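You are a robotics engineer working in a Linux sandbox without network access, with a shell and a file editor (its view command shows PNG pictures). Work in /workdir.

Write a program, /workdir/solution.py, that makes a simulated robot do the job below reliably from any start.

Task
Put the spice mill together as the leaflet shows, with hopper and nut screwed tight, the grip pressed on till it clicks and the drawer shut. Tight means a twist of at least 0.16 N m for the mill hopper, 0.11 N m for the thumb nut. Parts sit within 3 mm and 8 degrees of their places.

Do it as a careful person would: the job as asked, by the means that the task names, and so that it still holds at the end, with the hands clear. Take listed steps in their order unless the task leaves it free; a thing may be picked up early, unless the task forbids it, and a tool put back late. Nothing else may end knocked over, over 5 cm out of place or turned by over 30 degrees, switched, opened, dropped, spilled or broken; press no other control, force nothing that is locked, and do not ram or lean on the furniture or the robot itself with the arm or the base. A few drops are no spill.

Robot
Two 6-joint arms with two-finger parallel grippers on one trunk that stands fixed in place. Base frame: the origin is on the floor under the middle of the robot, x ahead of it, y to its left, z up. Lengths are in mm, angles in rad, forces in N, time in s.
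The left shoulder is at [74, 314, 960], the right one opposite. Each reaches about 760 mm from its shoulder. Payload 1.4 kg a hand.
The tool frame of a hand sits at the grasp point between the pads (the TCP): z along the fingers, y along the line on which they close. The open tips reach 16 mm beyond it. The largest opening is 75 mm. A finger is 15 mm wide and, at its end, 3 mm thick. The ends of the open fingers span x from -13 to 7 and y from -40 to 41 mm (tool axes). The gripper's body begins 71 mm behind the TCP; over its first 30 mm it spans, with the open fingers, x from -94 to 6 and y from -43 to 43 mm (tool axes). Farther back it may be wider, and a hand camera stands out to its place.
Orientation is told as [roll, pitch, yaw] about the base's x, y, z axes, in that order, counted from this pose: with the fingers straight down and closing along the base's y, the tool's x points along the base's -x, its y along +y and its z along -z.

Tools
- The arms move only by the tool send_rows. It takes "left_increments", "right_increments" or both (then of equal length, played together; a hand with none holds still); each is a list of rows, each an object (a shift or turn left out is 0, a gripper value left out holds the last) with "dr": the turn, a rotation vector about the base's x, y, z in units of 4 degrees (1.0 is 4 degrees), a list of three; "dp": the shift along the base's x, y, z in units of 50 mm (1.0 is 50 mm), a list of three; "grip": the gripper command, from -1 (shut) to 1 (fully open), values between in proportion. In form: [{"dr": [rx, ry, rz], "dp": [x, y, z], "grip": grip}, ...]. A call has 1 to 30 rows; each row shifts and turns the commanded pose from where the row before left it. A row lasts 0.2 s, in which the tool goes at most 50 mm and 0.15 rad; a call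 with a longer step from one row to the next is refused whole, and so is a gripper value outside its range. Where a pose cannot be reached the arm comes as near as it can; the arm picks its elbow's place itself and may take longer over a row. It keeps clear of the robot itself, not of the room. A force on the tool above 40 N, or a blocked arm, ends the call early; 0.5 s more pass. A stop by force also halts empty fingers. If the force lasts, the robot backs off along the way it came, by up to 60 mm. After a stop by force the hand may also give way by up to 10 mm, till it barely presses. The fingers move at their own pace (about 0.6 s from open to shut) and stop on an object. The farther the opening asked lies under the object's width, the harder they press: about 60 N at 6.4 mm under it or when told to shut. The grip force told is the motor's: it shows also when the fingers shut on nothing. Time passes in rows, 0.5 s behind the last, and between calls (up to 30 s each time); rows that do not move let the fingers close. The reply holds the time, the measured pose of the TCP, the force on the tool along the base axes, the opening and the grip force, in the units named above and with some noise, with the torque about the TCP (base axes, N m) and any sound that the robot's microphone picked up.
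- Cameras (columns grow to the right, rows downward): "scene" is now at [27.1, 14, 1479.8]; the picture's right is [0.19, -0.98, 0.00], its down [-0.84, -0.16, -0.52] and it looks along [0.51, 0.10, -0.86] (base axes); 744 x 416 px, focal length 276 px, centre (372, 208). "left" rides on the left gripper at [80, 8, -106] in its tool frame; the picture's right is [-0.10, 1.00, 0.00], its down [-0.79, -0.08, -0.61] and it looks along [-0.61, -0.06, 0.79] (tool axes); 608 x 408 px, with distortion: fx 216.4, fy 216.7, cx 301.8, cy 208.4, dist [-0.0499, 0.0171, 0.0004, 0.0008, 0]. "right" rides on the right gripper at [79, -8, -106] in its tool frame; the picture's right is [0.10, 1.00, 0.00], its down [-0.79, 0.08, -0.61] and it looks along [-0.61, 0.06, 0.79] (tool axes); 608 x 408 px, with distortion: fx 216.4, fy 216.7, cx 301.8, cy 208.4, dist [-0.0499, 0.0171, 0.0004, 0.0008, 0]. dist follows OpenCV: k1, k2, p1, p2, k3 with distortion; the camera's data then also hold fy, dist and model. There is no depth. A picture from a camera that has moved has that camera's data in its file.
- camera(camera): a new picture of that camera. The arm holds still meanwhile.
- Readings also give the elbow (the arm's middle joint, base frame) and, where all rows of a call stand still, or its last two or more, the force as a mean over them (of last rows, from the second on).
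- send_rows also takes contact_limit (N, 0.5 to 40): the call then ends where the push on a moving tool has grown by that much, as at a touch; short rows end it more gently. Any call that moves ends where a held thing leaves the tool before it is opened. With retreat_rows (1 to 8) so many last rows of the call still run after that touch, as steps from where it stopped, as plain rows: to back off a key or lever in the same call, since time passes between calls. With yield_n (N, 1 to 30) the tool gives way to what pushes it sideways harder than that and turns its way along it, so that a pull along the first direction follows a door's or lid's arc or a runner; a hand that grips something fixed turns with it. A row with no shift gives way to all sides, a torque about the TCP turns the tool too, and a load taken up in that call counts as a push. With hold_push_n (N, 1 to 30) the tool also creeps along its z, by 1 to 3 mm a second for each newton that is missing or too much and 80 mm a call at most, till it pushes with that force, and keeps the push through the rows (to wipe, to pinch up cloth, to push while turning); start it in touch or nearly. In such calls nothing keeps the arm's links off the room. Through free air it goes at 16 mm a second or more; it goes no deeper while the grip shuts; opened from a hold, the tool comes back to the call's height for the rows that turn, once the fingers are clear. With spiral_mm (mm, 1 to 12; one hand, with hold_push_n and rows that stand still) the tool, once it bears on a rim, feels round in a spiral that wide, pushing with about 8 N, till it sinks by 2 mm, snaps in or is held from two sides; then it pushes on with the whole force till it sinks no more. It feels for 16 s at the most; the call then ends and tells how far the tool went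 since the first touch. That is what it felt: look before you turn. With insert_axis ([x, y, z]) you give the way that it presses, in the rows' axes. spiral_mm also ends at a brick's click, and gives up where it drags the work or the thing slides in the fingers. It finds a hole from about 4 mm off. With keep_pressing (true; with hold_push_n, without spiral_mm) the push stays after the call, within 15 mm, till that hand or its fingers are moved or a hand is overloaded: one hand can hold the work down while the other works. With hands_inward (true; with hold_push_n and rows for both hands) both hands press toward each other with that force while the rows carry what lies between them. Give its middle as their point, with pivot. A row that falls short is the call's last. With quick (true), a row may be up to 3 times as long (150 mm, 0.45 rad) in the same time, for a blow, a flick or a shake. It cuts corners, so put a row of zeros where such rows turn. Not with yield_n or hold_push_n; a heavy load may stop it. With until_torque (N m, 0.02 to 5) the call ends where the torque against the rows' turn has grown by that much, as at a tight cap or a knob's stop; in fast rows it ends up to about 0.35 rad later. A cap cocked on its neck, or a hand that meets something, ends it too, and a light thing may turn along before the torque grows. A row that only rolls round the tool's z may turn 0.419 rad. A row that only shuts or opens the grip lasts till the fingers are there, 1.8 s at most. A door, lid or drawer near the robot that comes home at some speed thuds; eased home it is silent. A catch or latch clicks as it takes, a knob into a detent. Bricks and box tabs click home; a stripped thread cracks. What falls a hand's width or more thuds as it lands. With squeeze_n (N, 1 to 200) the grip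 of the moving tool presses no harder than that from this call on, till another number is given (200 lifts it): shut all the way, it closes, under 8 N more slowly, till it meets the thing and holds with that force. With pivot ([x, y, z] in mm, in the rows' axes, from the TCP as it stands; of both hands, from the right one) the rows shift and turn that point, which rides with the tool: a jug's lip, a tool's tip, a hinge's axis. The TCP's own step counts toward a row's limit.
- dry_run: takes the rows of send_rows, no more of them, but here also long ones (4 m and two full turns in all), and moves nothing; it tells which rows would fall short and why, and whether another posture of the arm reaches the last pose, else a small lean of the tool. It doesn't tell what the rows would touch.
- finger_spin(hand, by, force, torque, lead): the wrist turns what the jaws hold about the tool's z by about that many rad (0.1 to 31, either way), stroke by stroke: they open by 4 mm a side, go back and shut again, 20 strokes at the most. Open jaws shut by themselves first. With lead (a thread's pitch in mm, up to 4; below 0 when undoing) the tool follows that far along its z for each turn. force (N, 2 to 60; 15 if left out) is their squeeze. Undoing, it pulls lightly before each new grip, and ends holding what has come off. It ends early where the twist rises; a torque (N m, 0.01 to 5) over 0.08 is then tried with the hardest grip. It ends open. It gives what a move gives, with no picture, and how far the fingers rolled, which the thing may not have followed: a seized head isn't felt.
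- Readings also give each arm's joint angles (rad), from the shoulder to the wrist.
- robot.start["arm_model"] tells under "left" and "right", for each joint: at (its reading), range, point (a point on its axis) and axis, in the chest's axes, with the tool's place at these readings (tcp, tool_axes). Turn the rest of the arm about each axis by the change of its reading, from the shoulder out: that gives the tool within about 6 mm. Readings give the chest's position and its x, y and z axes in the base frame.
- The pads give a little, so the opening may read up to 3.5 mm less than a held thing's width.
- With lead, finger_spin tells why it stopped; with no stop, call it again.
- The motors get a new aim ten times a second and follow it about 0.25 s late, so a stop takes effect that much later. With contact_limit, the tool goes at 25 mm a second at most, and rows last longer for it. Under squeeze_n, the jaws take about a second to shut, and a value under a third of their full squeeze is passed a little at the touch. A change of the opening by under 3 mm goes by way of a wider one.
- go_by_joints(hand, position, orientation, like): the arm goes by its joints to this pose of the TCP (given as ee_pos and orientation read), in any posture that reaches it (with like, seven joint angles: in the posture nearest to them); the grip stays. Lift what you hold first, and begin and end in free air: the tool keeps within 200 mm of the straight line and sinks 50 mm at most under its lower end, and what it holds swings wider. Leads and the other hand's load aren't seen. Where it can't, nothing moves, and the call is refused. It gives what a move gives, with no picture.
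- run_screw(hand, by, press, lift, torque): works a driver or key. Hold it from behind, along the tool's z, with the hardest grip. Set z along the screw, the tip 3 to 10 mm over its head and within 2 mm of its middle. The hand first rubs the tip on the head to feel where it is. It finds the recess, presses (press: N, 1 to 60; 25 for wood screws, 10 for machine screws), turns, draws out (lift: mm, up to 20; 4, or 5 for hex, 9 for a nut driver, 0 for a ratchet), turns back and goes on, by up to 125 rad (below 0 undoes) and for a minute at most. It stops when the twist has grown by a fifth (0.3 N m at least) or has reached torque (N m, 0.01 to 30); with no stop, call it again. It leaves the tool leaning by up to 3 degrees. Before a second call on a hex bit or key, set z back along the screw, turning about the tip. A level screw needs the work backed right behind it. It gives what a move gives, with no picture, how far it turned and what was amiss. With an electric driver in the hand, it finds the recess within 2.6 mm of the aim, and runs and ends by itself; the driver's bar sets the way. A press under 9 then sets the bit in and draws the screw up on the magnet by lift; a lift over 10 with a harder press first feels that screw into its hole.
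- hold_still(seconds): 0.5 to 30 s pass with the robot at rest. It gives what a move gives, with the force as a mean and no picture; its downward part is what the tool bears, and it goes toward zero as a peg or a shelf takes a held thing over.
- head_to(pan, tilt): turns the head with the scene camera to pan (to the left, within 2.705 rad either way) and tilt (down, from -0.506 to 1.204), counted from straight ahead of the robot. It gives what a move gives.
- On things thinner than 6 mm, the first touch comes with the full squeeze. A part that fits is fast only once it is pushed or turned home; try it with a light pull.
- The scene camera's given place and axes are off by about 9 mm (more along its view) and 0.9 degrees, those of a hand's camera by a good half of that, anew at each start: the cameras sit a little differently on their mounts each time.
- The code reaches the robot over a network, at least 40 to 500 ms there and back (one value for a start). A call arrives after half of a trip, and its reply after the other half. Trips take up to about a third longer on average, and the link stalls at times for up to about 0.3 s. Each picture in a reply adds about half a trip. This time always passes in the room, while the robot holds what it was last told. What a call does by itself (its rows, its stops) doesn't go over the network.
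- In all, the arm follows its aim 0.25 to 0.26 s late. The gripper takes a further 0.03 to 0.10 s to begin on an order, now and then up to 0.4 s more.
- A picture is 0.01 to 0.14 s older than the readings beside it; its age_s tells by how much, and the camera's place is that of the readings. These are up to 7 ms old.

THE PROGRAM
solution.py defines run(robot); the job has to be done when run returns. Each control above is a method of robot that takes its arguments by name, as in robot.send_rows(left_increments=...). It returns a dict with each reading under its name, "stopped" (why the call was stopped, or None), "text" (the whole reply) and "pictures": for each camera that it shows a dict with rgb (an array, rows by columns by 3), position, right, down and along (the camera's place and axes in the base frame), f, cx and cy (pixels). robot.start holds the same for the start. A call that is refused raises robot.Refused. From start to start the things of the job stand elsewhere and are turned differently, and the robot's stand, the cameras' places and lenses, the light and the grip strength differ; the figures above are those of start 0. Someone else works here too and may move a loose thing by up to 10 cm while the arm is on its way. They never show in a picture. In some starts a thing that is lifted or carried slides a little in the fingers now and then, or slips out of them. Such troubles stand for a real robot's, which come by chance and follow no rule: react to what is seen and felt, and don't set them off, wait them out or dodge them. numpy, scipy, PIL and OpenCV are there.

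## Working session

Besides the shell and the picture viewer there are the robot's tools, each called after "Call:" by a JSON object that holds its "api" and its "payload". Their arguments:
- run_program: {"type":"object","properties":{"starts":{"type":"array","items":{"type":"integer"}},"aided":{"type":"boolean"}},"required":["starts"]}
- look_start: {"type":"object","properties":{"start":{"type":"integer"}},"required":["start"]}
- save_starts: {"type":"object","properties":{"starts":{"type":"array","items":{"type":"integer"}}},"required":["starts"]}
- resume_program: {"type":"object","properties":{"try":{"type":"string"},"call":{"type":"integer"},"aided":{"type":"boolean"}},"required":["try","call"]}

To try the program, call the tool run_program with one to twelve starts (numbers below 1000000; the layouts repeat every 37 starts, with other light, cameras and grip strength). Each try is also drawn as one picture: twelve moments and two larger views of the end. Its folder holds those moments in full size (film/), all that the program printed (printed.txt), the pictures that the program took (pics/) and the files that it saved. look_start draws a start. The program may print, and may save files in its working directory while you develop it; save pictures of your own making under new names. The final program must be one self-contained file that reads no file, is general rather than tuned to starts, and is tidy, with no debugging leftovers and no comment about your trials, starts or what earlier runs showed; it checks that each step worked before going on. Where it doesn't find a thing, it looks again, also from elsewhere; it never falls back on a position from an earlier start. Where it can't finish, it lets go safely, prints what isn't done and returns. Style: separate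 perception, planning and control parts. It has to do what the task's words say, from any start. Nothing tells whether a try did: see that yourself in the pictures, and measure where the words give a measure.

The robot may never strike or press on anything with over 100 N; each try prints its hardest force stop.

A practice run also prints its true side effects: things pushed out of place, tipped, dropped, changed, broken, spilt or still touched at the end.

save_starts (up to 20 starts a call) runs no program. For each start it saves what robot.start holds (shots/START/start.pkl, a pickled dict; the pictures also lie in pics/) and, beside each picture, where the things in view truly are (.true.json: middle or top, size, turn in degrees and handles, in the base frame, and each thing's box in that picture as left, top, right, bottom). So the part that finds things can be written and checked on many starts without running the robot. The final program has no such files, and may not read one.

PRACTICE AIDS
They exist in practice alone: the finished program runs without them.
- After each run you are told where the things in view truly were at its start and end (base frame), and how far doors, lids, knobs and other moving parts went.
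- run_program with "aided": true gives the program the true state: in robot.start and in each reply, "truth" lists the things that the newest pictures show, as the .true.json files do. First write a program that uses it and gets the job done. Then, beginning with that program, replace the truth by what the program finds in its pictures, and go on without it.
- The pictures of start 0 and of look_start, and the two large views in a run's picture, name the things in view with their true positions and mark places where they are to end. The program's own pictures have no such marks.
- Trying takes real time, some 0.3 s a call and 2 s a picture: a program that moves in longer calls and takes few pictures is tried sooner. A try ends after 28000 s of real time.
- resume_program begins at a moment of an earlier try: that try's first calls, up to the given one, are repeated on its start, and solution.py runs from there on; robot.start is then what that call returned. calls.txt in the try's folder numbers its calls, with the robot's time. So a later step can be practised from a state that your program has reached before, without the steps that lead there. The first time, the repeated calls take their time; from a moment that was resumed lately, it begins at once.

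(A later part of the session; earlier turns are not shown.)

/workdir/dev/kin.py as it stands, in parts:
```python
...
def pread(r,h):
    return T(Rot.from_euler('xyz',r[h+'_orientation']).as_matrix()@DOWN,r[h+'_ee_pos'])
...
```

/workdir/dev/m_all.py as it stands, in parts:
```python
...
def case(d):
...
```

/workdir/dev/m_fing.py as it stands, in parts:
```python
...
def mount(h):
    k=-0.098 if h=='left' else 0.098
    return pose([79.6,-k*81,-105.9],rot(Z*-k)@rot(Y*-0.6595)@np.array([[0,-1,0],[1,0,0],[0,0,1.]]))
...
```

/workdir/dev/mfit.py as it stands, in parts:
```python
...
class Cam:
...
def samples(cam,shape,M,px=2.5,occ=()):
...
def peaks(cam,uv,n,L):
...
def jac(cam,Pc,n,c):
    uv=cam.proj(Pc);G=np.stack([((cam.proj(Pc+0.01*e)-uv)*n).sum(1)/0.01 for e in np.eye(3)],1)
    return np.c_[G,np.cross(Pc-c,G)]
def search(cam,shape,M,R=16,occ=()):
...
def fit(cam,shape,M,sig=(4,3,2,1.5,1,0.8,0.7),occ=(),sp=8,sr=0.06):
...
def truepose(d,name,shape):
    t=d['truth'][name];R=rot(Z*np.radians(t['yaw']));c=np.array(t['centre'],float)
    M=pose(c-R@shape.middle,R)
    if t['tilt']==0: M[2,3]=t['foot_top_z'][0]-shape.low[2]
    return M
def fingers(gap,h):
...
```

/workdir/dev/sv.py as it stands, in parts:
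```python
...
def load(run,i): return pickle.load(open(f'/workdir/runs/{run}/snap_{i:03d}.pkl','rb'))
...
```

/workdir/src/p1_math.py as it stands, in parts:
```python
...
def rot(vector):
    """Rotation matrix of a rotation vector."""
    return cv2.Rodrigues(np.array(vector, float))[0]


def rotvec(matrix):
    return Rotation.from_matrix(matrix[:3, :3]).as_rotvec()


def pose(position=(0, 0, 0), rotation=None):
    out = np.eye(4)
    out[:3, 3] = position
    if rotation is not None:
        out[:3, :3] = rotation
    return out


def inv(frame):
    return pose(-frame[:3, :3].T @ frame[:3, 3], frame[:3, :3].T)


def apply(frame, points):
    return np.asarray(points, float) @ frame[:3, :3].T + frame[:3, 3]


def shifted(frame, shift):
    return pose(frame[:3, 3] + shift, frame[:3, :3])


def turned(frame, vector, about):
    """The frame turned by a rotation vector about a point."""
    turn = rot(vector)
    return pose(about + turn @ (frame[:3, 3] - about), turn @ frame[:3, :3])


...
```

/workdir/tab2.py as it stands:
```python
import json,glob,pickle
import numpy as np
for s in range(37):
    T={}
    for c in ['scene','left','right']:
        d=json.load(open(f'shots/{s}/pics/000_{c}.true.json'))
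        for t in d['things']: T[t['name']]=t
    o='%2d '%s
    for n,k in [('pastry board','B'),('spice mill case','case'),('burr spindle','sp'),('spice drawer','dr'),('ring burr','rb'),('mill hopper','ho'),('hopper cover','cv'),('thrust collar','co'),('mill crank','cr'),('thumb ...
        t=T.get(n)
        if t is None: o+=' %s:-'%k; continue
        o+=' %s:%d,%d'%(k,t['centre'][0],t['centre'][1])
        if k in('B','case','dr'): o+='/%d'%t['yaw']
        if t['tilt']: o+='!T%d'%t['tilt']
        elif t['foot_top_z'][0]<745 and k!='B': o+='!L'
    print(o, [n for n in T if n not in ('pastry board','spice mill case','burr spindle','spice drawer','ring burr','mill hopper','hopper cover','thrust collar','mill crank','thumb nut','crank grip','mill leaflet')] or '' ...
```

```bash
cd /workdir; cat dev/m_all.py; cat dev/m_case.py; cat dev/m_fing.py; cat dev/sv.py; python3 tab2.py | head -60
```

```text
from mfit import *
def case(d):
    c=d['bev']
    base=Hull([[sx*(d['bx']-a),(d['bb']-b if sy>0 else b-d['bf']),z] for sx in(-1,1) for sy in(-1,1) for a,b,z in((c,c,d['z0']),(0,c,c+d['z0']),(c,0,c+d['z0']),(0,c,d['bh']-c),(c,0,d['bh']-c),(c,c,d['bh']))],1)
    ys=(-d['l'],d['l'])
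    return Shape(base,
      box((-d['w'],-d['o']),ys,(d['bh'],d['h']),2),box((d['o'],d['w']),ys,(d['bh'],d['h']),2),
      box((-d['o'],d['o']),ys,(d['oh'],d['h']),2),box((-d['o'],d['o']),(d['back'],d['l']),(d['bh'],d['oh']),2),
      box((-d['t'],d['t']),(-d['tf'],d['tf']),(d['h'],d['th']),2),
      Lathe([(d['hole'],d['th']),(d['ro'],d['th']),(d['ro'],d['sh']),(d['ri'],d['sh']),(d['ri'],d['fl']),(d['hole'],d['fl'])],1))
def ring(d): return Shape(Lathe([(d['rb'],0),(d['r'],0),(d['r'],d['h']),(d['ri'],d['h'])],1))
def hopper(d): return Shape(Lathe([(d['rs'],0),(d['rb'],0),(d['rb'],d['hb']),(d['r'],d['hb']+0.5),(d['r'],d['h']),(d['ri'],d['h']),(d['ri'],d['f1']),(d['rh'],d['f2']),(d['rh'],d['f3']),(d['rs'],d['f3'])],1))
def cover(d): return Shape(Lathe([(d['hole'],0),(d['rp'],0),(d['rp'],d['hp']),(d['r'],d['hp']),(d['r'],d['h1']),(d['rb'],d['h2']),(d['rb'],d['h']),(d['hole'],d['h'])],1))
def collar(d): return Shape(Lathe([(d['hole'],0),(d['r'],0),(d['r'],d['h']),(d['hole'],d['h'])],1))
def nut(d): return Shape(Lathe([(3.5,0),(d['r'],0),(d['r'],d['h1']),(d['r2'],d['h2']),(0,d['h']),(0,10),(3.5,10)],1))
def grip(d): return Shape(Lathe([(4,0),(d['rs'],0),(d['rs'],d['hs']),(d['r'],d['h0']),(d['r'],d['h1']),(d['r2'],d['h2']),(0,d['h']),(0,17),(4,17)],1))
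def crank(d):
    q=d['sq'];L=d['L'];r=d['r']
    return Shape(Lathe([(0,0),(r,0),(r,d['h']),(0,d['h'])],1),box((-q,q),(-q,q),(1,d['h']+0.05),2),box((r-2,L-d['r2']+2),(-d['w'],d['w']),(d['a0'],d['a1']),1),
       Lathe([(0,d['e0']),(d['r2'],d['e0']),(d['r2'],d['e1']),(0,d['e1'])],1,pose([L,0,0])),Lathe([(0,d['e1']),(d['rp'],d['e1']),(d['rp'],d['hp']),(0,d['hp'])],3,pose([L,0,0])))
def drawer(d):
    w,t,L,h=d['w'],d['t'],d['L'],d['h'];f=d['f']
    return Shape(box((-w,-w+t),(0,L),(0,h),1),box((w-t,w),(0,L),(0,h),1),box((-w+t,w-t),(0,d['t0']),(0,h),1),box((-w+t,w-t),(L-t,L),(0,h),1),box((-w+t,w-t),(d['t0'],L-t),(0,d['fl']),1),
       box((-d['fw'],d['fw']),(-f,0),(0,d['fh']),2),Lathe([(0,0),(d['ks'],0),(d['ks'],d['k0']),(d['kr'],d['k1']),(d['kr'],d['k2']),(d['ke'],d['k3']),(0,d['k3'])],3,pose([0,-f,d['kz']],rot(X*np.pi/2))))
def spindle(d):
    q=d['sq'];b=d['b']
    return Shape(Lathe([(0,d['z0']),(d['rc'],d['z0']),(d['rc'],d['zc0']),(d['rt'],d['zc']),(d['r'],d['zc']),(d['r'],d['zs']),(0,d['zs'])],1),box((-q,q),(-q,q),(d['zs'],d['zq']),1),Lathe([(0,d['zq']),(d['rth'],d['zq']),(d['rth'],113),(0,113)],1),box((-b,b),(-b,b),(d['b0'],d['z0']),2))
A,B='007_start31','007_start32'
JOBS={
'case':('spice mill case',case,dict(bev=1.4,bx=70,bf=76,bb=64,z0=1,bh=12,w=52,o=29.6,l=52,h=66.5,oh=52,back=44,t=58,tf=58,th=76,ro=24.7,ri=21.6,fl=77,hole=3.4,sh=88),['bev','sh','t'],[(A,[10,11,12,14,15,16,37,38,39]),(B,[9,10,11,12,13,14,38,39,40,41,42])]),
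'ring':('ring burr',ring,dict(r=21,h=24,ri=17.5,rb=16),['r'],[(A,[17,18]),(B,[15,16])]),
'hopper':('mill hopper',hopper,dict(r=29,h=50,ri=25.5,rb=28.5,hb=18,f1=32,f2=26,f3=14,rh=18,rs=25),['r','rs'],[(A,[28,29,30]),(B,[25,26,27])]),
'cover':('hopper cover',cover,dict(r=29,h=21,hole=5.5,rp=25,hp=5,h1=8,h2=10,rb=11),['r','h'],[(A,[22,23,24]),(B,[19,20,21])]),
'collar':('thrust collar',collar,dict(r=14.6,h=11,hole=5.5),['r'],[(B,[22,23,24])]),
'nut':('thumb nut',nut,dict(r=11.6,h=21,h1=14.5,r2=8.5,h2=19),['r'],[(B,[28,29,30])]),
'grip':('crank grip',grip,dict(r=14,h=39,rs=9,hs=21,h0=24,h1=33,r2=7,h2=37.5),['r'],[(A,[48,49,50]),(B,[49,50,51])]),
'crank':('mill crank',crank,dict(L=70,r=11,h=14,sq=3.9,r2=10,w=6,a0=2,a1=11,e0=1,e1=12,rp=3.8,hp=28),['r'],[(B,[46,47,48])]),
'drawer':('spice drawer',drawer,dict(w=27,t=4,t0=4,L=90,h=38,fl=4,f=7,fw=29,fh=44,ks=4,k0=8,k1=10,k2=16,k3=20,kr=9,ke=6,kz=22),['fw'],[(A,[40,41]),(B,[43,44,45])]),
'spindle':('burr spindle',spindle,dict(z0=8,rc=14,zc0=10,rt=7.5,zc=28,r=5.3,zs=90,sq=3.6,zq=103,rth=3,b=22,b0=-6),['b0'],[(A,[19,20,21]),(B,[17,18])]),
}
if __name__=='__main__':
  ims=[]
  for key in sys.argv[2:]:
    name,build,dims,fixed,src=JOBS[key];sh=build(dims);V=[];O=[]
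    for run,idx in src:
        for i in idx:
            d=load(run,i);cam=Cam(d['pic']);W=truepose(d,name,sh);occ=fingers(75,d['cam'])
            if key=='spindle': W[2,3]=758
            M=inv(cam.pose)@W;best=None;c=apply(M,sh.middle)
            for k in (0.88,0.94,1,1.06,1.12):
              for r in ([0,0,0],[0,0,.07],[0,0,-.07]):
                M1=turned(M,r,c);M1=shifted(M1,c*(k-1));M1=search(cam,sh,M1,occ=occ,R=45 if key!='case' else 20);M1,q=fit(cam,sh,M1,sig=(3,3,2,1.5),occ=occ,sp=10,sr=0.06)
                if best is None or q>best[0]: best=q,M1
            V.append([cam,best[1]]);O.append(occ)
    print(key)
    for rep in range(2): dims=fitdims(build,dims,V,[k for k in dims if k not in fixed],sig=[(3,2,2,2,1.5,1.5),(1.2,1,1,.8,.7)][rep],occ=lambda i:O[i],prior=2)
    sh=build(dims)
    ims+=[draw(V[i][0],sh,V[i][1],half=290,occ=O[i]) for i in range(len(V))][-5:] if key!='case' else []
  tile(ims,5,sys.argv[1])
from mfit import *
import pickle
def case(d):
    base=box((-d['bx'],d['bx']),(-d['bf'],d['bb']),(d['z0'],d['bh']),1)
    ys=(-d['l'],d['l'])
    return Shape(base,
      box((-d['w'],-d['o']),ys,(d['bh'],d['h']),2),box((d['o'],d['w']),ys,(d['bh'],d['h']),2),
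      box((-d['o'],d['o']),ys,(d['oh'],d['h']),2),box((-d['o'],d['o']),(d['back'],d['l']),(d['bh'],d['oh']),2),
      box((-d['t'],d['t']),(-d['tf'],d['tf']),(d['h'],d['th']),2),
      Lathe([(d['hole'],d['th']),(d['ro'],d['th']),(d['ro'],d['sh']),(d['ri'],d['sh']),(d['ri'],d['fl']),(d['hole'],d['fl'])],1))
dims=dict(bx=69,bf=69,bb=69,z0=0,bh=12,w=51,o=29,l=51,h=67,oh=53,back=42,t=57,tf=57,th=76,ro=24,ri=21.5,fl=77,hole=3.3,sh=88)
if __name__=='__main__':
    sh=case(dims);V=[];O=[];DD=[]
    for run,idx in (('007_start31',[10,14,15,16,37,38,39]),('007_start32',[9,12,13,38,41,42])):
        for i in idx:
            d=load(run,i);cam=Cam(d['pic']);M=inv(cam.pose)@truepose(d,'spice mill case',sh);occ=fingers(75,d['cam'])
            best=None
            for r in ([0,0,0],[0,0,.07],[0,0,-.07],[0.06,0,0],[-0.06,0,0],[0,.06,0],[0,-.06,0]):
                M1=turned(M,r,apply(M,sh.middle));M1=search(cam,sh,M1,occ=occ,R=22);M1,q=fit(cam,sh,M1,sig=(6,5,4,3,3),occ=occ,sp=20,sr=0.1)
                if best is None or q>best[0]: best=q,M1
            V.append([cam,best[1]]);O.append(occ);DD.append(d)
    for rep in range(3): dims=fitdims(case,dims,V,[k for k in dims if k not in('back','bev','sh','t')],sig=[(4,4,4,3,3,3),(2,2,2,1.5,1.5),(1,.8,.7)][rep],occ=lambda i:O[i],prior=10)
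    sh=case(dims)
    tile([draw(V[i][0],sh,V[i][1],half=480,occ=O[i]) for i in (2,6,11)],3,'/workdir/v/a.png')
from mfit import *
import pickle
def hand(d,gap):
    so=[]
    zs=[d['z0'],d['z1'],-20,-48]
    for s in(-1,1):
        lv=[[(d['xf%d'%i],s*(gap/2+d['y%d'%i]),z),(d['xb%d'%i],s*(gap/2+d['y%d'%i]),z),(d['xf%d'%i],s*(gap/2+d['t%d'%i]),z),(d['xb%d'%i],s*(gap/2+d['t0']),z)] for i,z in enumerate(zs)]
        for a,b in zip(lv,lv[1:]): so.append(Hull(a+b,1))
    return Shape(*so)
dims=dict(z0=16,z1=2,xf0=6,xf1=6,xf2=6,xf3=6,xb0=-2,xb1=-13,xb2=-31,xb3=-58,y0=0,y1=0,y2=0,y3=0,t0=2.5,t1=6,t2=14,t3=24)
def mount(h):
    k=-0.098 if h=='left' else 0.098
    return pose([79.6,-k*81,-105.9],rot(Z*-k)@rot(Y*-0.6595)@np.array([[0,-1,0],[1,0,0],[0,0,1.]]))
def silh(cam,sh,M):
    P,uv,n=samples(cam,sh,M,px=2)
    a=cast([(sh,M)],cam.rays(uv+n))[3];b=cast([(sh,M)],cam.rays(uv-n))[3]
    k=(a!=b)&(P[:,2]>-45);return P[k],uv[k],n[k]
if __name__=='__main__':
    from kin import pread
    for h in('left','right'):
        Ms=[]
        for s in range(37):
            d=pickle.load(open(f'../shots/{s}/start.pkl','rb'));Ms.append(inv(pread(d,h))@Cam(d['pictures'][h]).pose)
        print(np.mean(Ms,0)[:3].round(4).tolist(),np.abs(np.mean(Ms,0)-mount(h)).max())
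    G=[]
    for run,h,idx in (('007_start31','left',range(1,6)),('007_start31','right',range(31,36)),('007_start32','left',range(1,6)),('007_start32','right',range(31,36))):
        G.append([h,inv(mount(h)),[(Cam(load(run,i)['pic']),load(run,i)['read'][h+'_finger_gap']) for i in list(idx)[:4]]])
    print([g for c,g in G[0][2]])
    for s in range(37):
        d=pickle.load(open(f'../shots/{s}/start.pkl','rb'))
        for h in('left','right'): G.append([h,inv(mount(h)),[(Cam(d['pictures'][h]),d[h+'_finger_gap'])]])
    free=[k for k in dims if k not in('z1',)];d0=dict(dims)
    for it,s_ in enumerate((6,5,4,3,2,2,1.5,1,1,.8,.7,.7)):
        H=np.eye(len(free))/9;g=np.array([d0[k]-dims[k] for k in free])/9;cache={};res=[]
        for grp in G:
            h,M,views=grp;N=inv(mount(h));c=inv(N)@[0,0,0,1];c=np.zeros(3);JJ=[];DD=[];WW=[];mm=[]
            for cam,gap in views:
                gap=round(gap)
                if gap not in cache:
                    def dense(s):
                        E=[e for so in s.solids for e in so.edges(0,0.25)];Q=np.vstack([e[0] for e in E]);return Q,np.vstack([e[1] for e in E]),cKDTree(Q)
                    cache[gap]=hand(dims,gap),dense(hand(dims,gap)),[dense(hand({**dims,k:dims[k]+.05},gap)) for k in free]
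                sh,de,al=cache[gap];P,uv,n=silh(cam,sh,M);d,st=peaks(cam,uv,n,int(2.5*s_+1.5))
                w=st*np.exp(-d*d/2/s_**2);W=w.sum(1);m=(w*d).sum(1)/(W+1e-9);W=W/(W+0.15)/s_**2/3
                J=jac(cam,apply(M,P),n,c)
                def near(e):
                    Q,Tq,t=e;j=t.query(P)[1];return Q[j]+Tq[j]*((P-Q[j])*Tq[j]).sum(1)[:,None]
                Q0=near(de);DD.append(np.array([(((near(a)-Q0)@M[:3,:3].T)*J[:,:3]).sum(1)/.05 for a in al]).T);JJ.append(J);WW.append(W);mm.append(m)
            J,D,W,m=np.vstack(JJ),np.vstack(DD),np.hstack(WW),np.hstack(mm);E=M@inv(N);x0=np.r_[E[:3,3],rotvec(E)];I=np.diag([3.**-2]*3+[0.005**-2]*3)
            A=J.T@(J*W[:,None])+I;B=J.T@(D*W[:,None]);Ai=np.linalg.inv(A);b=J.T@(W*m)-I@x0
            H+=D.T@(D*W[:,None])-B.T@Ai@B;g+=D.T@(W*m)-B.T@Ai@b;res.append((Ai,B,b,x0,np.sqrt((W*m*m).sum()/W.sum())))
        x=np.linalg.solve(H,g)*(it>1)
        for k,dx in zip(free,x): dims[k]+=dx
        for grp,(Ai,B,b,_,_) in zip(G,res): grp[1]=step(grp[1],Ai@(b-B@x),np.zeros(3))
    print({k:round(float(v),2) for k,v in dims.items()})
    X0=np.array([r[3] for r in res]);print(X0.mean(0),X0.std(0),np.degrees(X0.std(0)[3:]),np.median([r[4] for r in res]));print(X0[:4]);print(X0[4+62:4+66])
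    tile([draw(c,hand(dims,g),G[k][1],half=480) for k in(0,1) for c,g in G[k][2][::3]]+[draw(G[k][2][0][0],hand(dims,75),G[k][1],half=480) for k in (8,15)],3,'../v/a.png')
import sys,pickle,cv2,numpy as np
# sv.py out cols scale crop(run:idx[,idx]) ; crop = full | N (half size, centred on the tagged thing) | x,y,w,h
def load(run,i): return pickle.load(open(f'/workdir/runs/{run}/snap_{i:03d}.pkl','rb'))
def proj(p,X):
    C=np.array([p['right'],p['down'],p['along']]);x=C@(np.array(X)-p['position']);u=x[:2]/x[2]
    if 'dist' in p: r=u@u;u=u*(1+p['dist'][0]*r+p['dist'][1]*r*r)
    return u*p['f']+[p['cx'],p['cy']]
def tile(ims,cols,out):
    H=max(i.shape[0] for i in ims);W=max(i.shape[1] for i in ims)
    rows=(len(ims)+cols-1)//cols
    M=np.zeros((rows*H,cols*W,3),np.uint8)
    for k,i in enumerate(ims): M[k//cols*H:k//cols*H+i.shape[0],k%cols*W:k%cols*W+i.shape[1]]=i
    cv2.imwrite(out,M)
if __name__=='__main__':
    out,cols,sc,crop=sys.argv[1],int(sys.argv[2]),float(sys.argv[3]),sys.argv[4]
    ims=[]
    for a in sys.argv[5:]:
        run,idx=a.split(':')
        L=[]
        for t in idx.split(','):
            L+=list(range(int(t.split('-')[0]),int(t.split('-')[-1])+1))
        for i in L:
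            d=load(run,i);im=d['pic']['rgb'][:,:,::-1]
            if ',' in crop:
                x,y,w,h=map(int,crop.split(','));im=im[y:y+h,x:x+w]
            elif crop!='full':
                n=int(crop);tag=d['tag'] if d['tag']!='case' else 'spice mill case'
                u=proj(d['pic'],d['truth'][tag]['centre']).astype(int)
                u=np.clip(u,n,np.array(im.shape[1::-1])-n);im=im[u[1]-n:u[1]+n,u[0]-n:u[0]+n]
            if d['cam']!='scene': im=im[::-1,::-1]
            im=(255*(im/255.)**0.8).astype(np.uint8)
            im=cv2.resize(im,None,fx=sc,fy=sc,interpolation=cv2.INTER_CUBIC if sc>1 else cv2.INTER_AREA)
            cv2.putText(im,f'{i} {d["tag"]}',(4,14),0,0.5,(0,255,255),1);ims.append(im)
    tile(ims,cols,out)
 0  B:- case:469,102/-90 sp:514,262 dr:375,-104/106 rb:568,323 ho:397,443!T16 cv:573,419 co:273,277 cr:427,-213 nu:500,-77 gr:585,-146 
 1  B:424,173/-90 case:469,173/-90 sp:514,333 dr:340,23/-90 rb:424,320 ho:435,429 cv:321,482 co:361,301 cr:507,-33 nu:346,238 gr:310,-142 
 2  B:466,-77/-89 case:511,-76/-89 sp:554,84 dr:357,-409/-40!T13 rb:349,216 ho:433,104 cv:356,-29 co:471,181 cr:576,-267 nu:343,-117 gr:464,-304 
 3  B:354,102/-90 case:399,102/-90 sp:444,262 dr:300,-2/-133 rb:249,407 ho:294,352 cv:421,350 co:245,223 cr:429,-68 nu:390,-218 gr:243,-30 
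 4  B:424,31/-90 case:469,31/-90 sp:514,191 dr:355,-150/74 rb:508,340 ho:431,238 cv:355,175 co:508,424!L cr:571,-189 nu:462,-284 gr:467,-212 
 5  B:466,63/-90 case:511,63/-90 sp:556,223 dr:407,-132/38 rb:593,373 ho:512,303 cv:346,176 co:452,416!L cr:544,-128 nu:531,-240 gr:360,-197 
 6  B:460,66/-90 case:505,66/-90 sp:550,226 dr:375,-84/-90 rb:337,370 ho:448,239 cv:385,172 co:492,396!T33 cr:525,-127 nu:381,-276!L gr:506,-221 
 7  B:424,31/-90 case:469,31/-90 sp:514,191 dr:507,-304/130!T10 rb:292,268 ho:366,221 cv:464,365!T20 co:377,358!T43 cr:329,96 nu:337,-301!L gr:424,-167 
 8  B:460,-4/-90 case:505,-4/-90 sp:550,156 dr:576,-238/2 rb:337,34 ho:451,296 cv:534,252 co:452,135 cr:455,-361!L nu:406,-109 gr:363,-136 
 9  B:389,-4/-90 case:365,-126/42 sp:479,156 dr:474,-322/61 rb:423,328!T26 ho:299,50 cv:501,235 co:359,177 cr:339,-362!T8 nu:261,-214 gr:497,-185 
10  B:424,-40/-90 case:469,-40/-90 sp:514,120 dr:426,-224/-113 rb:465,217 ho:342,248 cv:340,78 co:399,330!L cr:538,-302 nu:403,-310 gr:396,-392!T78 
11  B:458,134/-90 case:417,16/61 sp:548,294 dr:540,-194/148!T10 rb:530,363 ho:403,449 cv:428,240 co:360,127 cr:625,-98 nu:401,-149 gr:318,-120 
12  B:424,31/-90 case:469,31/-90 sp:514,191 dr:335,-100/71 rb:416,243 ho:344,338 cv:463,375!T15 co:314,157 cr:393,-314!T11 nu:288,-176 gr:497,-274 
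13  B:424,31/-90 case:469,31/-90 sp:514,191 dr:333,-90/-77 rb:457,233 ho:420,314 cv:367,203 co:320,313 cr:535,-211 nu:493,-129 gr:404,-273 
14  B:460,-4/-90 case:505,-4/-90 sp:550,156 dr:357,-110/150 rb:329,282 ho:530,284 cv:476,192 co:396,330!T90 cr:598,-264 nu:444,-223 gr:372,-413!T78 
15  B:460,66/-90 case:505,66/-90 sp:550,226 dr:384,-74/47 rb:454,253 ho:339,307 cv:398,190 co:319,145 cr:550,-192 nu:528,-272!L gr:395,-349!T78 
16  B:429,98/-90 case:474,98/-90 sp:519,258 dr:344,-52/-90 rb:333,428!T30 ho:436,436!T17 cv:455,309 co:373,353 cr:346,173 nu:497,-206 gr:460,-247!L 
17  B:393,207/-90 case:438,207/-90 sp:483,367 dr:316,59/-173 rb:522,475 ho:390,520 cv:276,446 co:261,139 cr:527,26 nu:458,-149!T180 gr:292,256 
18  B:424,31/-90 case:469,31/-90 sp:514,191 dr:363,-120/-45 rb:361,373!T18 ho:556,344 cv:326,138 co:281,320 cr:521,-168 nu:363,-252 gr:402,-321!L 
19  B:354,173/-90 case:399,173/-90 sp:444,333 dr:248,32/48 rb:275,486 ho:278,319 cv:375,513!T16 co:238,258 cr:396,-17 nu:298,-103 gr:221,193 
20  B:460,-4/-90 case:505,-4/-90 sp:550,156 dr:389,-347/145!T8 rb:394,301 ho:636,305!T17 cv:336,104 co:374,-88 cr:532,-302 nu:472,-259 gr:309,-29 
21  B:460,137/-90 case:505,137/-90 sp:550,297 dr:438,-52/47 rb:619,390 ho:512,379 cv:359,241 co:463,505!L cr:416,-207!T10 nu:379,82 gr:539,-134 
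22  B:389,66/-90 case:434,66/-90 sp:479,226 dr:327,-43/-124 rb:506,384 ho:385,398!T23 cv:369,216 co:272,206 cr:504,-148 nu:397,-240 gr:412,-143 
23  B:424,173/-90 case:469,173/-90 sp:514,333 dr:346,-51/14 rb:434,437 ho:301,483 cv:586,479 co:286,278 cr:533,-137 nu:432,-172!T90 gr:327,-169!L 
24  B:460,66/-90 case:505,66/-90 sp:550,226 dr:384,-96/154 rb:332,187 ho:445,358 cv:364,274 co:638,329!T37 cr:518,-270!L nu:315,29 gr:602,-172 
25  B:530,-4/-90 case:575,-4/-90 sp:620,156 dr:694,-252/52 rb:535,247 ho:576,328!T22 cv:425,175 co:379,-25 cr:433,-340!T38 nu:385,-234 gr:530,-303 
26  B:392,137/-89 case:437,137/-89 sp:479,298 dr:294,-37/-121 rb:489,364 ho:341,320 cv:401,476!T17 co:433,327 cr:520,-114 nu:279,-209!L gr:252,180 
27  B:424,102/-90 case:469,102/-90 sp:514,262 dr:478,-235/163!T9 rb:484,380 ho:378,396 cv:404,252 co:433,335 cr:406,-158 nu:556,-105 gr:274,117 
28  B:- case:469,173/-90 sp:514,333 dr:424,-53/20 rb:539,455 ho:459,519!T14 cv:404,323 co:342,279 cr:529,-129 nu:555,-80 gr:273,-62 
29  B:389,137/-90 case:434,137/-90 sp:479,297 dr:304,-13/-90 rb:395,452 ho:363,286 cv:267,363 co:272,260 cr:495,-146 nu:516,-42 gr:470,-62 
30  B:460,66/-90 case:505,66/-90 sp:550,226 dr:380,-66/-17 rb:583,294 ho:436,267 cv:366,146 co:378,225 cr:431,-226 nu:313,-182 gr:610,-163 
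31  B:460,137/-90 case:505,137/-90 sp:550,297 dr:558,-65/-165 rb:552,487!L ho:472,414 cv:394,292 co:383,471!T90 cr:350,-195!T17 nu:422,-211!T90 gr:522,-165 
32  B:495,31/-90 case:540,31/-90 sp:585,191 dr:396,-145/35 rb:628,335 ho:411,342 cv:517,227 co:354,40 cr:471,-224 nu:407,102 gr:564,-272 
33  B:389,-75/-90 case:434,-75/-90 sp:479,85 dr:299,-404/-58!T14 rb:537,228 ho:398,145 cv:301,231 co:289,-29 cr:462,-410!T44 nu:474,-225 gr:269,-120 
34  B:389,66/-90 case:434,66/-90 sp:479,226 dr:345,-87/-127 rb:356,224 ho:473,370 cv:260,127 co:403,283 cr:434,-272!L nu:344,-289!L gr:472,-204 
35  B:390,62/-90 case:435,61/-90 sp:481,221 dr:320,-86/-160 rb:477,397!T22 ho:421,332 cv:299,138 co:568,352!T47 cr:509,-231 nu:289,-238 gr:389,-269!L 
36  B:460,-4/-90 case:505,-4/-90 sp:550,156 dr:407,-154/-145 rb:380,305 ho:473,193 cv:357,80 co:556,297 cr:525,-339!T12 nu:325,-251 gr:546,-188 
```

View /workdir/start0/pics/000_scene.png

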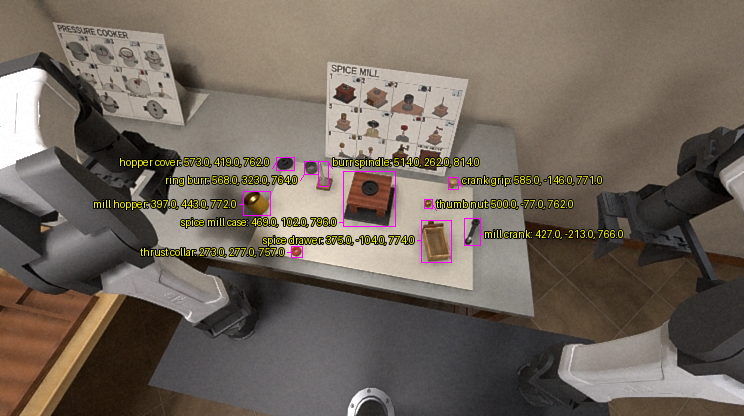

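```bash
cd /workdir/dev; cat > m_arm.py <<'EOF'
from mfit import *
import pickle,m_all,kin
from m_fing import mount
dims=dict(bev=1.4,bx=70,bf=75,bb=65,z0=0.5,bh=12.5,w=52,o=29.4,l=52,h=66.5,oh=52,back=39,t=58,tf=58,th=76.2,ro=24.75,ri=21.75,fl=76.5,hole=3.4,sh=88)
sh=m_all.case(dims)
def one(a):
    run,i=a
    d=load(run,i);cam=Cam(d['pic']);W=truepose(d,'spice mill case',sh);occ=fingers(75,d['cam']);M=inv(cam.pose)@W;best=None
    for r in ([0,0,0],[0,0,.06],[0,0,-.06]):
      for k in (0.95,1.05):
        c=apply(M,sh.middle);M1=shifted(turned(M,r,c),c*(k-1));M1=search(cam,sh,M1,occ=occ,R=30);M1,q=fit(cam,sh,M1,sig=(5,4,3,2),occ=occ,sp=20,sr=0.1)
        if best is None or q>best[0]: best=q,M1
    M1,q=fit(cam,sh,best[1],sig=(2,1.5,1,.8,.7),occ=occ,sp=30,sr=0.2)
    P,uv,n=samples(cam,sh,M1,occ=occ);dd,st=peaks(cam,uv,n,3)
    w=st*np.exp(-dd*dd/2/.49);Wt=w.sum(1);m=(w*dd).sum(1)/(Wt+1e-9);Wt=Wt/(Wt+.15)
    J=jac(cam,apply(M1,P),n,apply(M1,sh.middle))
    return dict(run=run,i=i,h=d['cam'],M=M1,q=q,W=W,read=d['read'],cmd=d['cmd'],cam=cam.pose,H=J.T@(J*Wt[:,None]),c=apply(M1,sh.middle),rms=np.sqrt((Wt*m*m).sum()/Wt.sum()),truth=d['truth']['spice mill case'])
if __name__=='__main__':
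    from multiprocessing import Pool
    import glob
    jobs=[(r,i) for r in('009_start3','009_start13','009_start9','009_start34') for i in range(1,53)]
    R=Pool(2).map(one,jobs)
    pickle.dump(R,open('arm.pkl','wb'))
    for r in R[:56]:
        E=inv(r['cam'])@r['W']@inv(r['M'])
        print(r['run'],r['i'],r['h'],'%.2f %.2f'%(r['q'],r['rms']),E[:3,3],np.degrees(rotvec(E)))
    print(R[0]['truth'],R[51]['truth'])
EOF
export OMP_NUM_THREADS=1; time python3 m_arm.py
```

```text
009_start3 1 left 0.77 0.44 [  0.75   8.59 -13.66] [ 1.53 -0.56 -2.53]
009_start3 2 left 0.82 0.40 [-1.1  -2.31 -7.65] [-1.79  0.38 -2.2 ]
009_start3 3 left 0.74 0.49 [-7.57  0.08 -7.57] [-1.73  2.75 -0.09]
009_start3 4 left 0.75 0.45 [  0.17   6.52 -13.07] [ 1.84 -0.03 -2.52]
009_start3 5 left 0.75 0.46 [  0.36   6.65 -13.59] [ 1.86 -0.09 -2.64]
009_start3 6 left 0.75 0.47 [  0.45   6.49 -13.03] [ 1.81 -0.04 -2.62]
009_start3 7 left 0.75 0.47 [ -0.33   8.1  -11.04] [ 1.95  0.23 -2.66]
009_start3 8 left 0.75 0.44 [ -0.03   7.3  -11.98] [ 1.76  0.12 -2.76]
009_start3 9 left 0.75 0.45 [-4.26 -3.43 -8.67] [-2.63  1.31 -1.12]
009_start3 10 left 0.77 0.50 [-6.5  -1.63 -7.43] [-2.17  2.1  -0.63]
009_start3 11 left 0.76 0.41 [  1.64  -1.5  -11.29] [-1.53 -0.82 -2.46]
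009_start3 12 left 0.75 0.45 [-4.26 -3.7  -9.48] [-2.68  1.67 -1.03]
009_start3 13 left 0.74 0.46 [-5.9  -2.83 -8.63] [-2.73  1.71 -0.75]
009_start3 14 left 0.75 0.46 [-5.5  -3.42 -8.8 ] [-2.77  1.64 -0.73]
009_start3 15 left 0.74 0.46 [-4.29 -4.35 -9.32] [-2.78  1.51 -1.11]
009_start3 16 left 0.76 0.42 [-4.48 -3.91 -9.6 ] [-2.66  1.68 -1.07]
009_start3 17 left 0.76 0.46 [ -3.9   -0.48 -11.07] [-2.22  1.55 -0.17]
009_start3 18 left 0.74 0.50 [  0.41   8.69 -13.96] [ 2.35  0.38 -2.31]
009_start3 19 left 0.75 0.49 [-5.37  3.87 -9.92] [-0.77  2.7   0.63]
009_start3 20 left 0.75 0.41 [  0.41   0.56 -11.14] [-1.04 -0.55 -2.69]
009_start3 21 left 0.75 0.43 [  0.02   0.2  -11.63] [-1.07 -0.85 -2.61]
009_start3 22 left 0.76 0.40 [ -0.49   0.09 -11.48] [-1.   -0.74 -2.54]
009_start3 23 left 0.76 0.42 [  1.97   2.07 -10.87] [-0.62 -0.85 -2.74]
009_start3 24 left 0.75 0.41 [  0.88   0.75 -11.1 ] [-1.07 -0.72 -2.81]
009_start3 25 left 0.76 0.51 [-3.84 -2.31 -7.69] [-1.62  2.09 -0.31]
009_start3 26 left 0.74 0.43 [-5.77 -2.44 -8.03] [-2.34  2.18 -0.48]
009_start3 27 right 0.81 0.39 [-0.48 -6.54  4.56] [-2.98  5.04 -3.11]
009_start3 28 right 0.77 0.35 [ 5.72  7.99 13.04] [-2.68  1.97 -5.28]
009_start3 29 right 0.80 0.40 [5.55 1.55 2.72] [-3.49  3.69 -2.69]
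009_start3 30 right 0.75 0.36 [6.67 6.3  7.8 ] [-2.92  1.98 -5.06]
009_start3 31 right 0.74 0.38 [6.42 5.46 7.94] [-2.91  1.96 -5.16]
009_start3 32 right 0.74 0.37 [4.95 5.65 8.49] [-2.92  1.82 -4.95]
009_start3 33 right 0.74 0.37 [5.23 5.75 8.87] [-2.78  1.64 -5.25]
009_start3 34 right 0.74 0.36 [5.34 5.16 8.32] [-2.88  1.86 -4.99]
009_start3 35 right 0.79 0.44 [-9.55 16.79 10.06] [ 2.02  1.21 -5.72]
009_start3 36 right 0.76 0.38 [ 3.43 -3.65  5.57] [-3.58  3.92 -3.7 ]
009_start3 37 right 0.81 0.36 [11.89  2.92  7.38] [-3.45  2.7  -3.84]
009_start3 38 right 0.75 0.41 [ 3.71 -4.53  8.52] [-4.    3.13 -4.35]
009_start3 39 right 0.75 0.41 [ 4.12 -4.96  8.28] [-4.02  3.21 -4.44]
009_start3 40 right 0.75 0.39 [ 2.69 -4.04  9.49] [-4.02  3.06 -4.23]
009_start3 41 right 0.74 0.41 [ 3.48 -3.56  9.54] [-3.86  2.76 -4.48]
009_start3 42 right 0.75 0.42 [ 3.96 -5.18  8.45] [-4.02  3.25 -4.51]
009_start3 43 right 0.80 0.42 [-3.06 -7.34  4.19] [-3.04  5.34 -2.36]
009_start3 44 right 0.78 0.37 [ 7.91  5.09 11.09] [-3.05  2.24 -4.62]
009_start3 45 right 0.75 0.41 [-5.48 15.78 11.8 ] [ 0.73  0.62 -6.07]
009_start3 46 right 0.80 0.40 [-7.12 15.94 14.59] [ 1.69  1.66 -6.56]
009_start3 47 right 0.79 0.39 [-7.03 16.12 14.84] [ 1.71  1.73 -6.56]
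009_start3 48 right 0.79 0.40 [-7.66 14.24 13.29] [ 1.67  1.55 -6.47]
009_start3 49 right 0.80 0.38 [-8.57 15.27 13.41] [ 2.    1.78 -6.31]
009_start3 50 right 0.80 0.41 [-7.8  14.74 13.92] [ 1.71  1.64 -6.33]
009_start3 51 right 0.76 0.44 [-2.12 14.2  14.5 ] [ 0.51  1.36 -6.6 ]
009_start3 52 right 0.79 0.37 [-10.68  16.26  10.15] [ 2.3   1.31 -5.58]
009_start13 1 left 0.82 0.36 [-3.    6.25 -9.54] [0.63 0.99 3.64]
009_start13 2 left 0.76 0.43 [-4.61 11.12 -4.07] [1.01 1.89 3.16]
009_start13 3 left 0.79 0.41 [-2.82 11.75 -4.69] [1.87 1.32 3.61]
009_start13 4 left 0.74 0.45 [ -4.69   6.96 -10.54] [0.7  1.26 3.85]
{'name': 'spice mill case', 'centre': [399.0, 102.0, 796.0], 'size': [140.0, 140.0, 88.0], 'yaw': -90.0, 'tilt': 0, 'foot_top_z': [752.0, 840.0]} {'name': 'spice mill case', 'centre': [399.0, 102.0, 796.0], 'size': [140.0, 140.0, 88.0], 'yaw': -90.0, 'tilt': 0, 'foot_top_z': [752.0, 840.0]}
real	2m9.106s
user	4m2.922s
sys	0m9.309s
```

```bash
cd /workdir/dev; cat > m_arm2.py <<'EOF'
from mfit import *
import pickle,kin
from m_fing import mount
from scipy.optimize import least_squares
R=pickle.load(open('arm.pkl','rb'))
def frames(h,q):
    a,q2,q3,q4,ph,ps=q;rz,ry,rx=kin.rz,kin.ry,kin.rx;A=rz(a);B=kin.BASE[h]
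    s=np.array([20.,0,0]);e=s+ry(q2)@[0,0,264];j4=e+ry(q2+q3-np.pi/2)@[245,0,60];th=q2+q3+q4-np.pi;w=j4+ry(th)@[0,0,-74]
    Rr=ry(th)@rx(ph)@rz(ps)@kin.DOWN
    pts=np.array([B,B+A@s,B+A@e,B+A@j4,B+A@w,B+A@w]);ax=np.array([Z,A@Y,A@Y,A@Y,A@ry(th)@X,A@ry(th)@rx(ph)@Z])
    coms=[(1.0,B+A@(s+e)/2,1),(0.8,B+A@(e+j4)/2,2),(0.4,B+A@(j4+w)/2,3),(0.35,B+A@w,4),(0.7,B+A@(w+Rr@[15,0,60]),5)]
    tau=np.array([sum(m*9.81e-3*np.cross(c-pts[j],-Z)@ax[j] for m,c,k in coms if k>=j) for j in range(6)])
    return pts,ax,tau
def model(r,dq):
    h=r['h'];P=kin.pread(r['read'],h);q=kin.ik(h,P)
    return kin.fk(h,q+dq)
for r in R:
    h=r['h'];r['P']=kin.pread(r['read'],h);r['P']=r['cam']@inv(mount(h));r['q_']=kin.ik(h,r['P']);r['tau']=frames(h,r['q_'])[2];r['dq']=kin.ik(h,r['cmd'][h])-r['q_']
    r['L']=np.linalg.cholesky(r['H']).T
def resid(G,x,feat):
    out=[];raw=[]
    Mt=None
    for r in G:
        h=r['h'];dq=x[:6].copy()
        if feat: dq+=feat(r,x[15:])
        C=kin.fk(h,r['q_']+dq)@mount(h)@pose(x[6:9],rot(x[9:12]))
        W=shifted(turned(r['W'],Z*x[14],r['W'][:3,3]),[x[12],x[13],0])
        M=inv(C)@W;c=r['c'];cm=apply(M@inv(r['M']),c)
        e=np.r_[cm-c,rotvec(M@inv(r['M']))];raw.append(e)
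        out.append(e/np.r_[[1.0]*3,[0.005]*3])
    return np.array(out),np.array(raw)
def fitg(G,feat=None,n=0,sig=1):
    pri=np.r_[[.05]*6,3,3,6,[.006]*3,.4,.4,.005,np.ones(n)*sig]
    f=lambda x:np.r_[resid(G,x*pri,feat)[0].ravel(),x]
    s=least_squares(f,np.zeros(len(pri)),loss='soft_l1',f_scale=2);x=s.x*pri;raw=resid(G,x,feat)[1]
    return x,raw
if __name__=='__main__':
  for run in('009_start3','009_start13','009_start9','009_start34'):
    for h in('left','right'):
        G=[r for r in R if r['run']==run and r['h']==h and r['q']>0.62]
        print(run,h,len(G))
        for name,feat,n in(('off',None,0),('grav',lambda r,k:k*r['tau'],6),('grav+lash',lambda r,k:k[:6]*r['tau']+k[6:]*np.tanh(r['dq']/0.002),12)):
            x,raw=fitg(G,feat,n,0.02)
            print('  %-10s'%name,'rms',raw.std(0)[:3],np.degrees(raw.std(0)[3:]),'| off',np.degrees(x[:6]),'mount',x[6:9],np.degrees(x[9:12]),'k',np.degrees(x[15:]))
EOF
export OMP_NUM_THREADS=1; time python3 m_arm2.py
```

```text
009_start3 left 26
  off        rms [0.72 1.19 0.9 ] [0.19 0.16 0.13] | off [ 0.79 -0.73  1.48 -2.54 -1.86  1.07] mount [  1.05   4.13 -13.09] [-0.04  0.14  0.05] k []
  grav       rms [0.66 0.83 0.66] [0.16 0.19 0.2 ] | off [ 0.55 -2.81  4.28 -2.74 -1.79  1.21] mount [  1.45   3.82 -12.48] [ 0.    0.07 -0.02] k [ 0.    0.16 -0.38  0.6   0.75  0.01]
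  grav+lash  rms [0.49 0.67 0.52] [0.15 0.17 0.19] | off [ 0.64 -2.85  4.06 -2.59 -1.7   1.22] mount [  1.45   3.29 -12.  ] [-0.04  0.08 -0.02] k [ 0.    0.17 -0.36  0.55  0.33  0.01 -0.2   0.02  0.02  0.01 -0.15 -0.07]
009_start3 right 26
  off        rms [0.88 0.86 1.11] [0.19 0.17 0.18] | off [ 1.74 -0.49  0.81 -3.08 -2.37  4.57] mount [3.89 5.21 5.66] [-0.18  0.4   0.08] k []
  grav       rms [0.83 0.64 0.92] [0.19 0.14 0.19] | off [ 1.73 -1.56  2.88 -2.96 -2.34  4.59] mount [3.82 3.91 6.93] [-0.14  0.43  0.1 ] k [-0.    0.09 -0.43  0.71  1.22  0.02]
  grav+lash  rms [0.59 0.58 0.83] [0.17 0.13 0.18] | off [ 1.66 -1.52  2.98 -2.98 -2.3   4.75] mount [4.06 3.89 6.71] [-0.18  0.47  0.11] k [ 0.    0.09 -0.45  0.76  0.64  0.01 -0.1  -0.01  0.03  0.01 -0.12 -0.01]
009_start13 left 26
  off        rms [0.86 1.37 1.02] [0.24 0.15 0.16] | off [-1.28 -0.5   1.37 -3.28  2.67 -1.1 ] mount [  1.06   5.18 -12.59] [ 0.31 -0.15 -0.14] k []
  grav       rms [1.03 0.82 0.93] [0.26 0.17 0.16] | off [-1.5  -2.45  3.37 -3.8   2.63 -1.34] mount [  1.49   5.63 -13.21] [ 0.36 -0.2  -0.18] k [ 0.    0.13 -0.12 -0.48  0.09 -0.01]
  grav+lash  rms [0.9  0.78 0.89] [0.26 0.17 0.15] | off [-1.53 -2.48  3.33 -3.81  2.63 -1.27] mount [  1.49   5.64 -13.41] [ 0.36 -0.18 -0.17] k [ 0.    0.14 -0.1  -0.57  0.12 -0.   -0.12  0.02  0.02  0.01 -0.04 -0.04]
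009_start13 right 26
  off        rms [0.7  1.54 3.15] [0.54 0.21 0.16] | off [-0.43  0.13  0.45 -0.22 -0.   -2.24] mount [  1.63   0.68 -11.15] [ 0.06 -0.62 -0.45] k []
  grav       rms [0.65 1.46 3.1 ] [0.51 0.19 0.17] | off [-0.41 -0.75  1.19 -0.48 -0.03 -2.23] mount [  1.55   1.02 -11.19] [ 0.06 -0.61 -0.44] k [ 0.    0.08 -0.09  0.45 -0.44 -0.  ]
  grav+lash  rms [0.5  1.52 3.04] [0.51 0.16 0.16] | off [-0.4  -0.63  0.94 -0.48 -0.02 -2.26] mount [  1.58   1.14 -11.11] [-0.01 -0.59 -0.43] k [ 0.    0.07 -0.03  0.39 -0.49  0.   -0.09 -0.03 -0.05 -0.02 -0.1  -0.03]
009_start9 left 26
  off        rms [0.72 1.26 1.03] [0.19 0.21 0.17] | off [-0.98 -0.03  0.56 -2.09  1.   -0.83] mount [-1.07  3.69 -0.05] [-0.51  0.21  0.23] k []
  grav       rms [0.8  0.86 0.75] [0.2  0.17 0.19] | off [-0.96 -1.51  3.5  -2.05  1.01 -0.92] mount [-1.21  1.54  2.05] [-0.47  0.17  0.19] k [-0.    0.11 -0.58  1.    1.05 -0.01]
  grav+lash  rms [0.68 0.82 0.69] [0.2  0.16 0.16] | off [-0.94 -1.41  3.86 -2.08  1.   -0.98] mount [-1.25  1.58  1.8 ] [-0.48  0.17  0.2 ] k [-0.    0.1  -0.66  1.07  1.07 -0.01 -0.09 -0.04  0.03  0.05 -0.03 -0.07]
009_start9 right 26
  off        rms [0.82 0.78 0.65] [0.21 0.21 0.12] | off [-0.05  0.23  0.2   0.24 -0.11  2.4 ] mount [ 2.38  8.03 10.68] [ 0.15  0.05 -0.08] k []
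  grav       rms [0.89 0.77 0.63] [0.19 0.22 0.12] | off [-0.09  0.59 -0.33  0.66 -0.11  2.42] mount [ 2.24  7.09 11.77] [ 0.19  0.07 -0.07] k [-0.   -0.03 -0.01  0.59  0.48 -0.  ]
  grav+lash  rms [0.73 0.72 0.68] [0.19 0.2  0.14] | off [-0.1   0.64 -0.41  0.59 -0.09  2.41] mount [ 2.23  7.19 11.52] [ 0.23  0.08 -0.05] k [ 0.   -0.03  0.02  0.51  0.63 -0.01 -0.05 -0.04 -0.02 -0.06  0.07 -0.07]
009_start34 left 26
  off        rms [0.79 1.15 1.08] [0.14 0.19 0.1 ] | off [ 0.95  0.16  0.74 -0.43 -1.21  5.05] mount [7.85 3.48 2.26] [-0.07 -0.11 -0.36] k []
  grav       rms [0.84 0.74 0.83] [0.17 0.19 0.1 ] | off [ 0.96 -0.86  5.82 -0.26 -1.18  4.79] mount [7.69 2.2  3.54] [-0.04 -0.12 -0.37] k [ 0.    0.08 -1.08  0.94  0.63 -0.  ]
  grav+lash  rms [0.7  0.66 0.75] [0.16 0.18 0.12] | off [ 0.99 -0.75  5.76 -0.26 -1.19  4.76] mount [7.85 2.07 3.23] [-0.05 -0.13 -0.38] k [-0.    0.07 -1.08  0.87  0.63  0.   -0.14 -0.02  0.01 -0.01 -0.04 -0.01]
009_start34 right 26
  off        rms [1.02 0.87 0.82] [0.26 0.21 0.08] | off [-0.9   0.34  0.72 -0.19  1.87 -3.71] mount [  4.64  11.75 -13.72] [ 0.28 -0.01 -0.09] k []
  grav       rms [1.03 0.8  0.76] [0.21 0.23 0.13] | off [-0.99 -0.86  1.49 -0.09  1.82 -3.58] mount [  4.55  10.43 -12.55] [ 0.35 -0.01 -0.09] k [-0.    0.08 -0.08 -0.1   2.06  0.  ]
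  grav+lash  rms [0.87 0.77 0.61] [0.21 0.19 0.14] | off [-0.96 -0.99  1.25 -0.1   1.81 -3.58] mount [  4.61  10.83 -11.95] [ 0.34 -0.02 -0.1 ] k [ 0.    0.08 -0.   -0.05  2.19  0.01 -0.13 -0.01 -0.02 -0.01  0.   -0.02]
real	0m35.108s
user	0m34.949s
sys	0m0.080s
```

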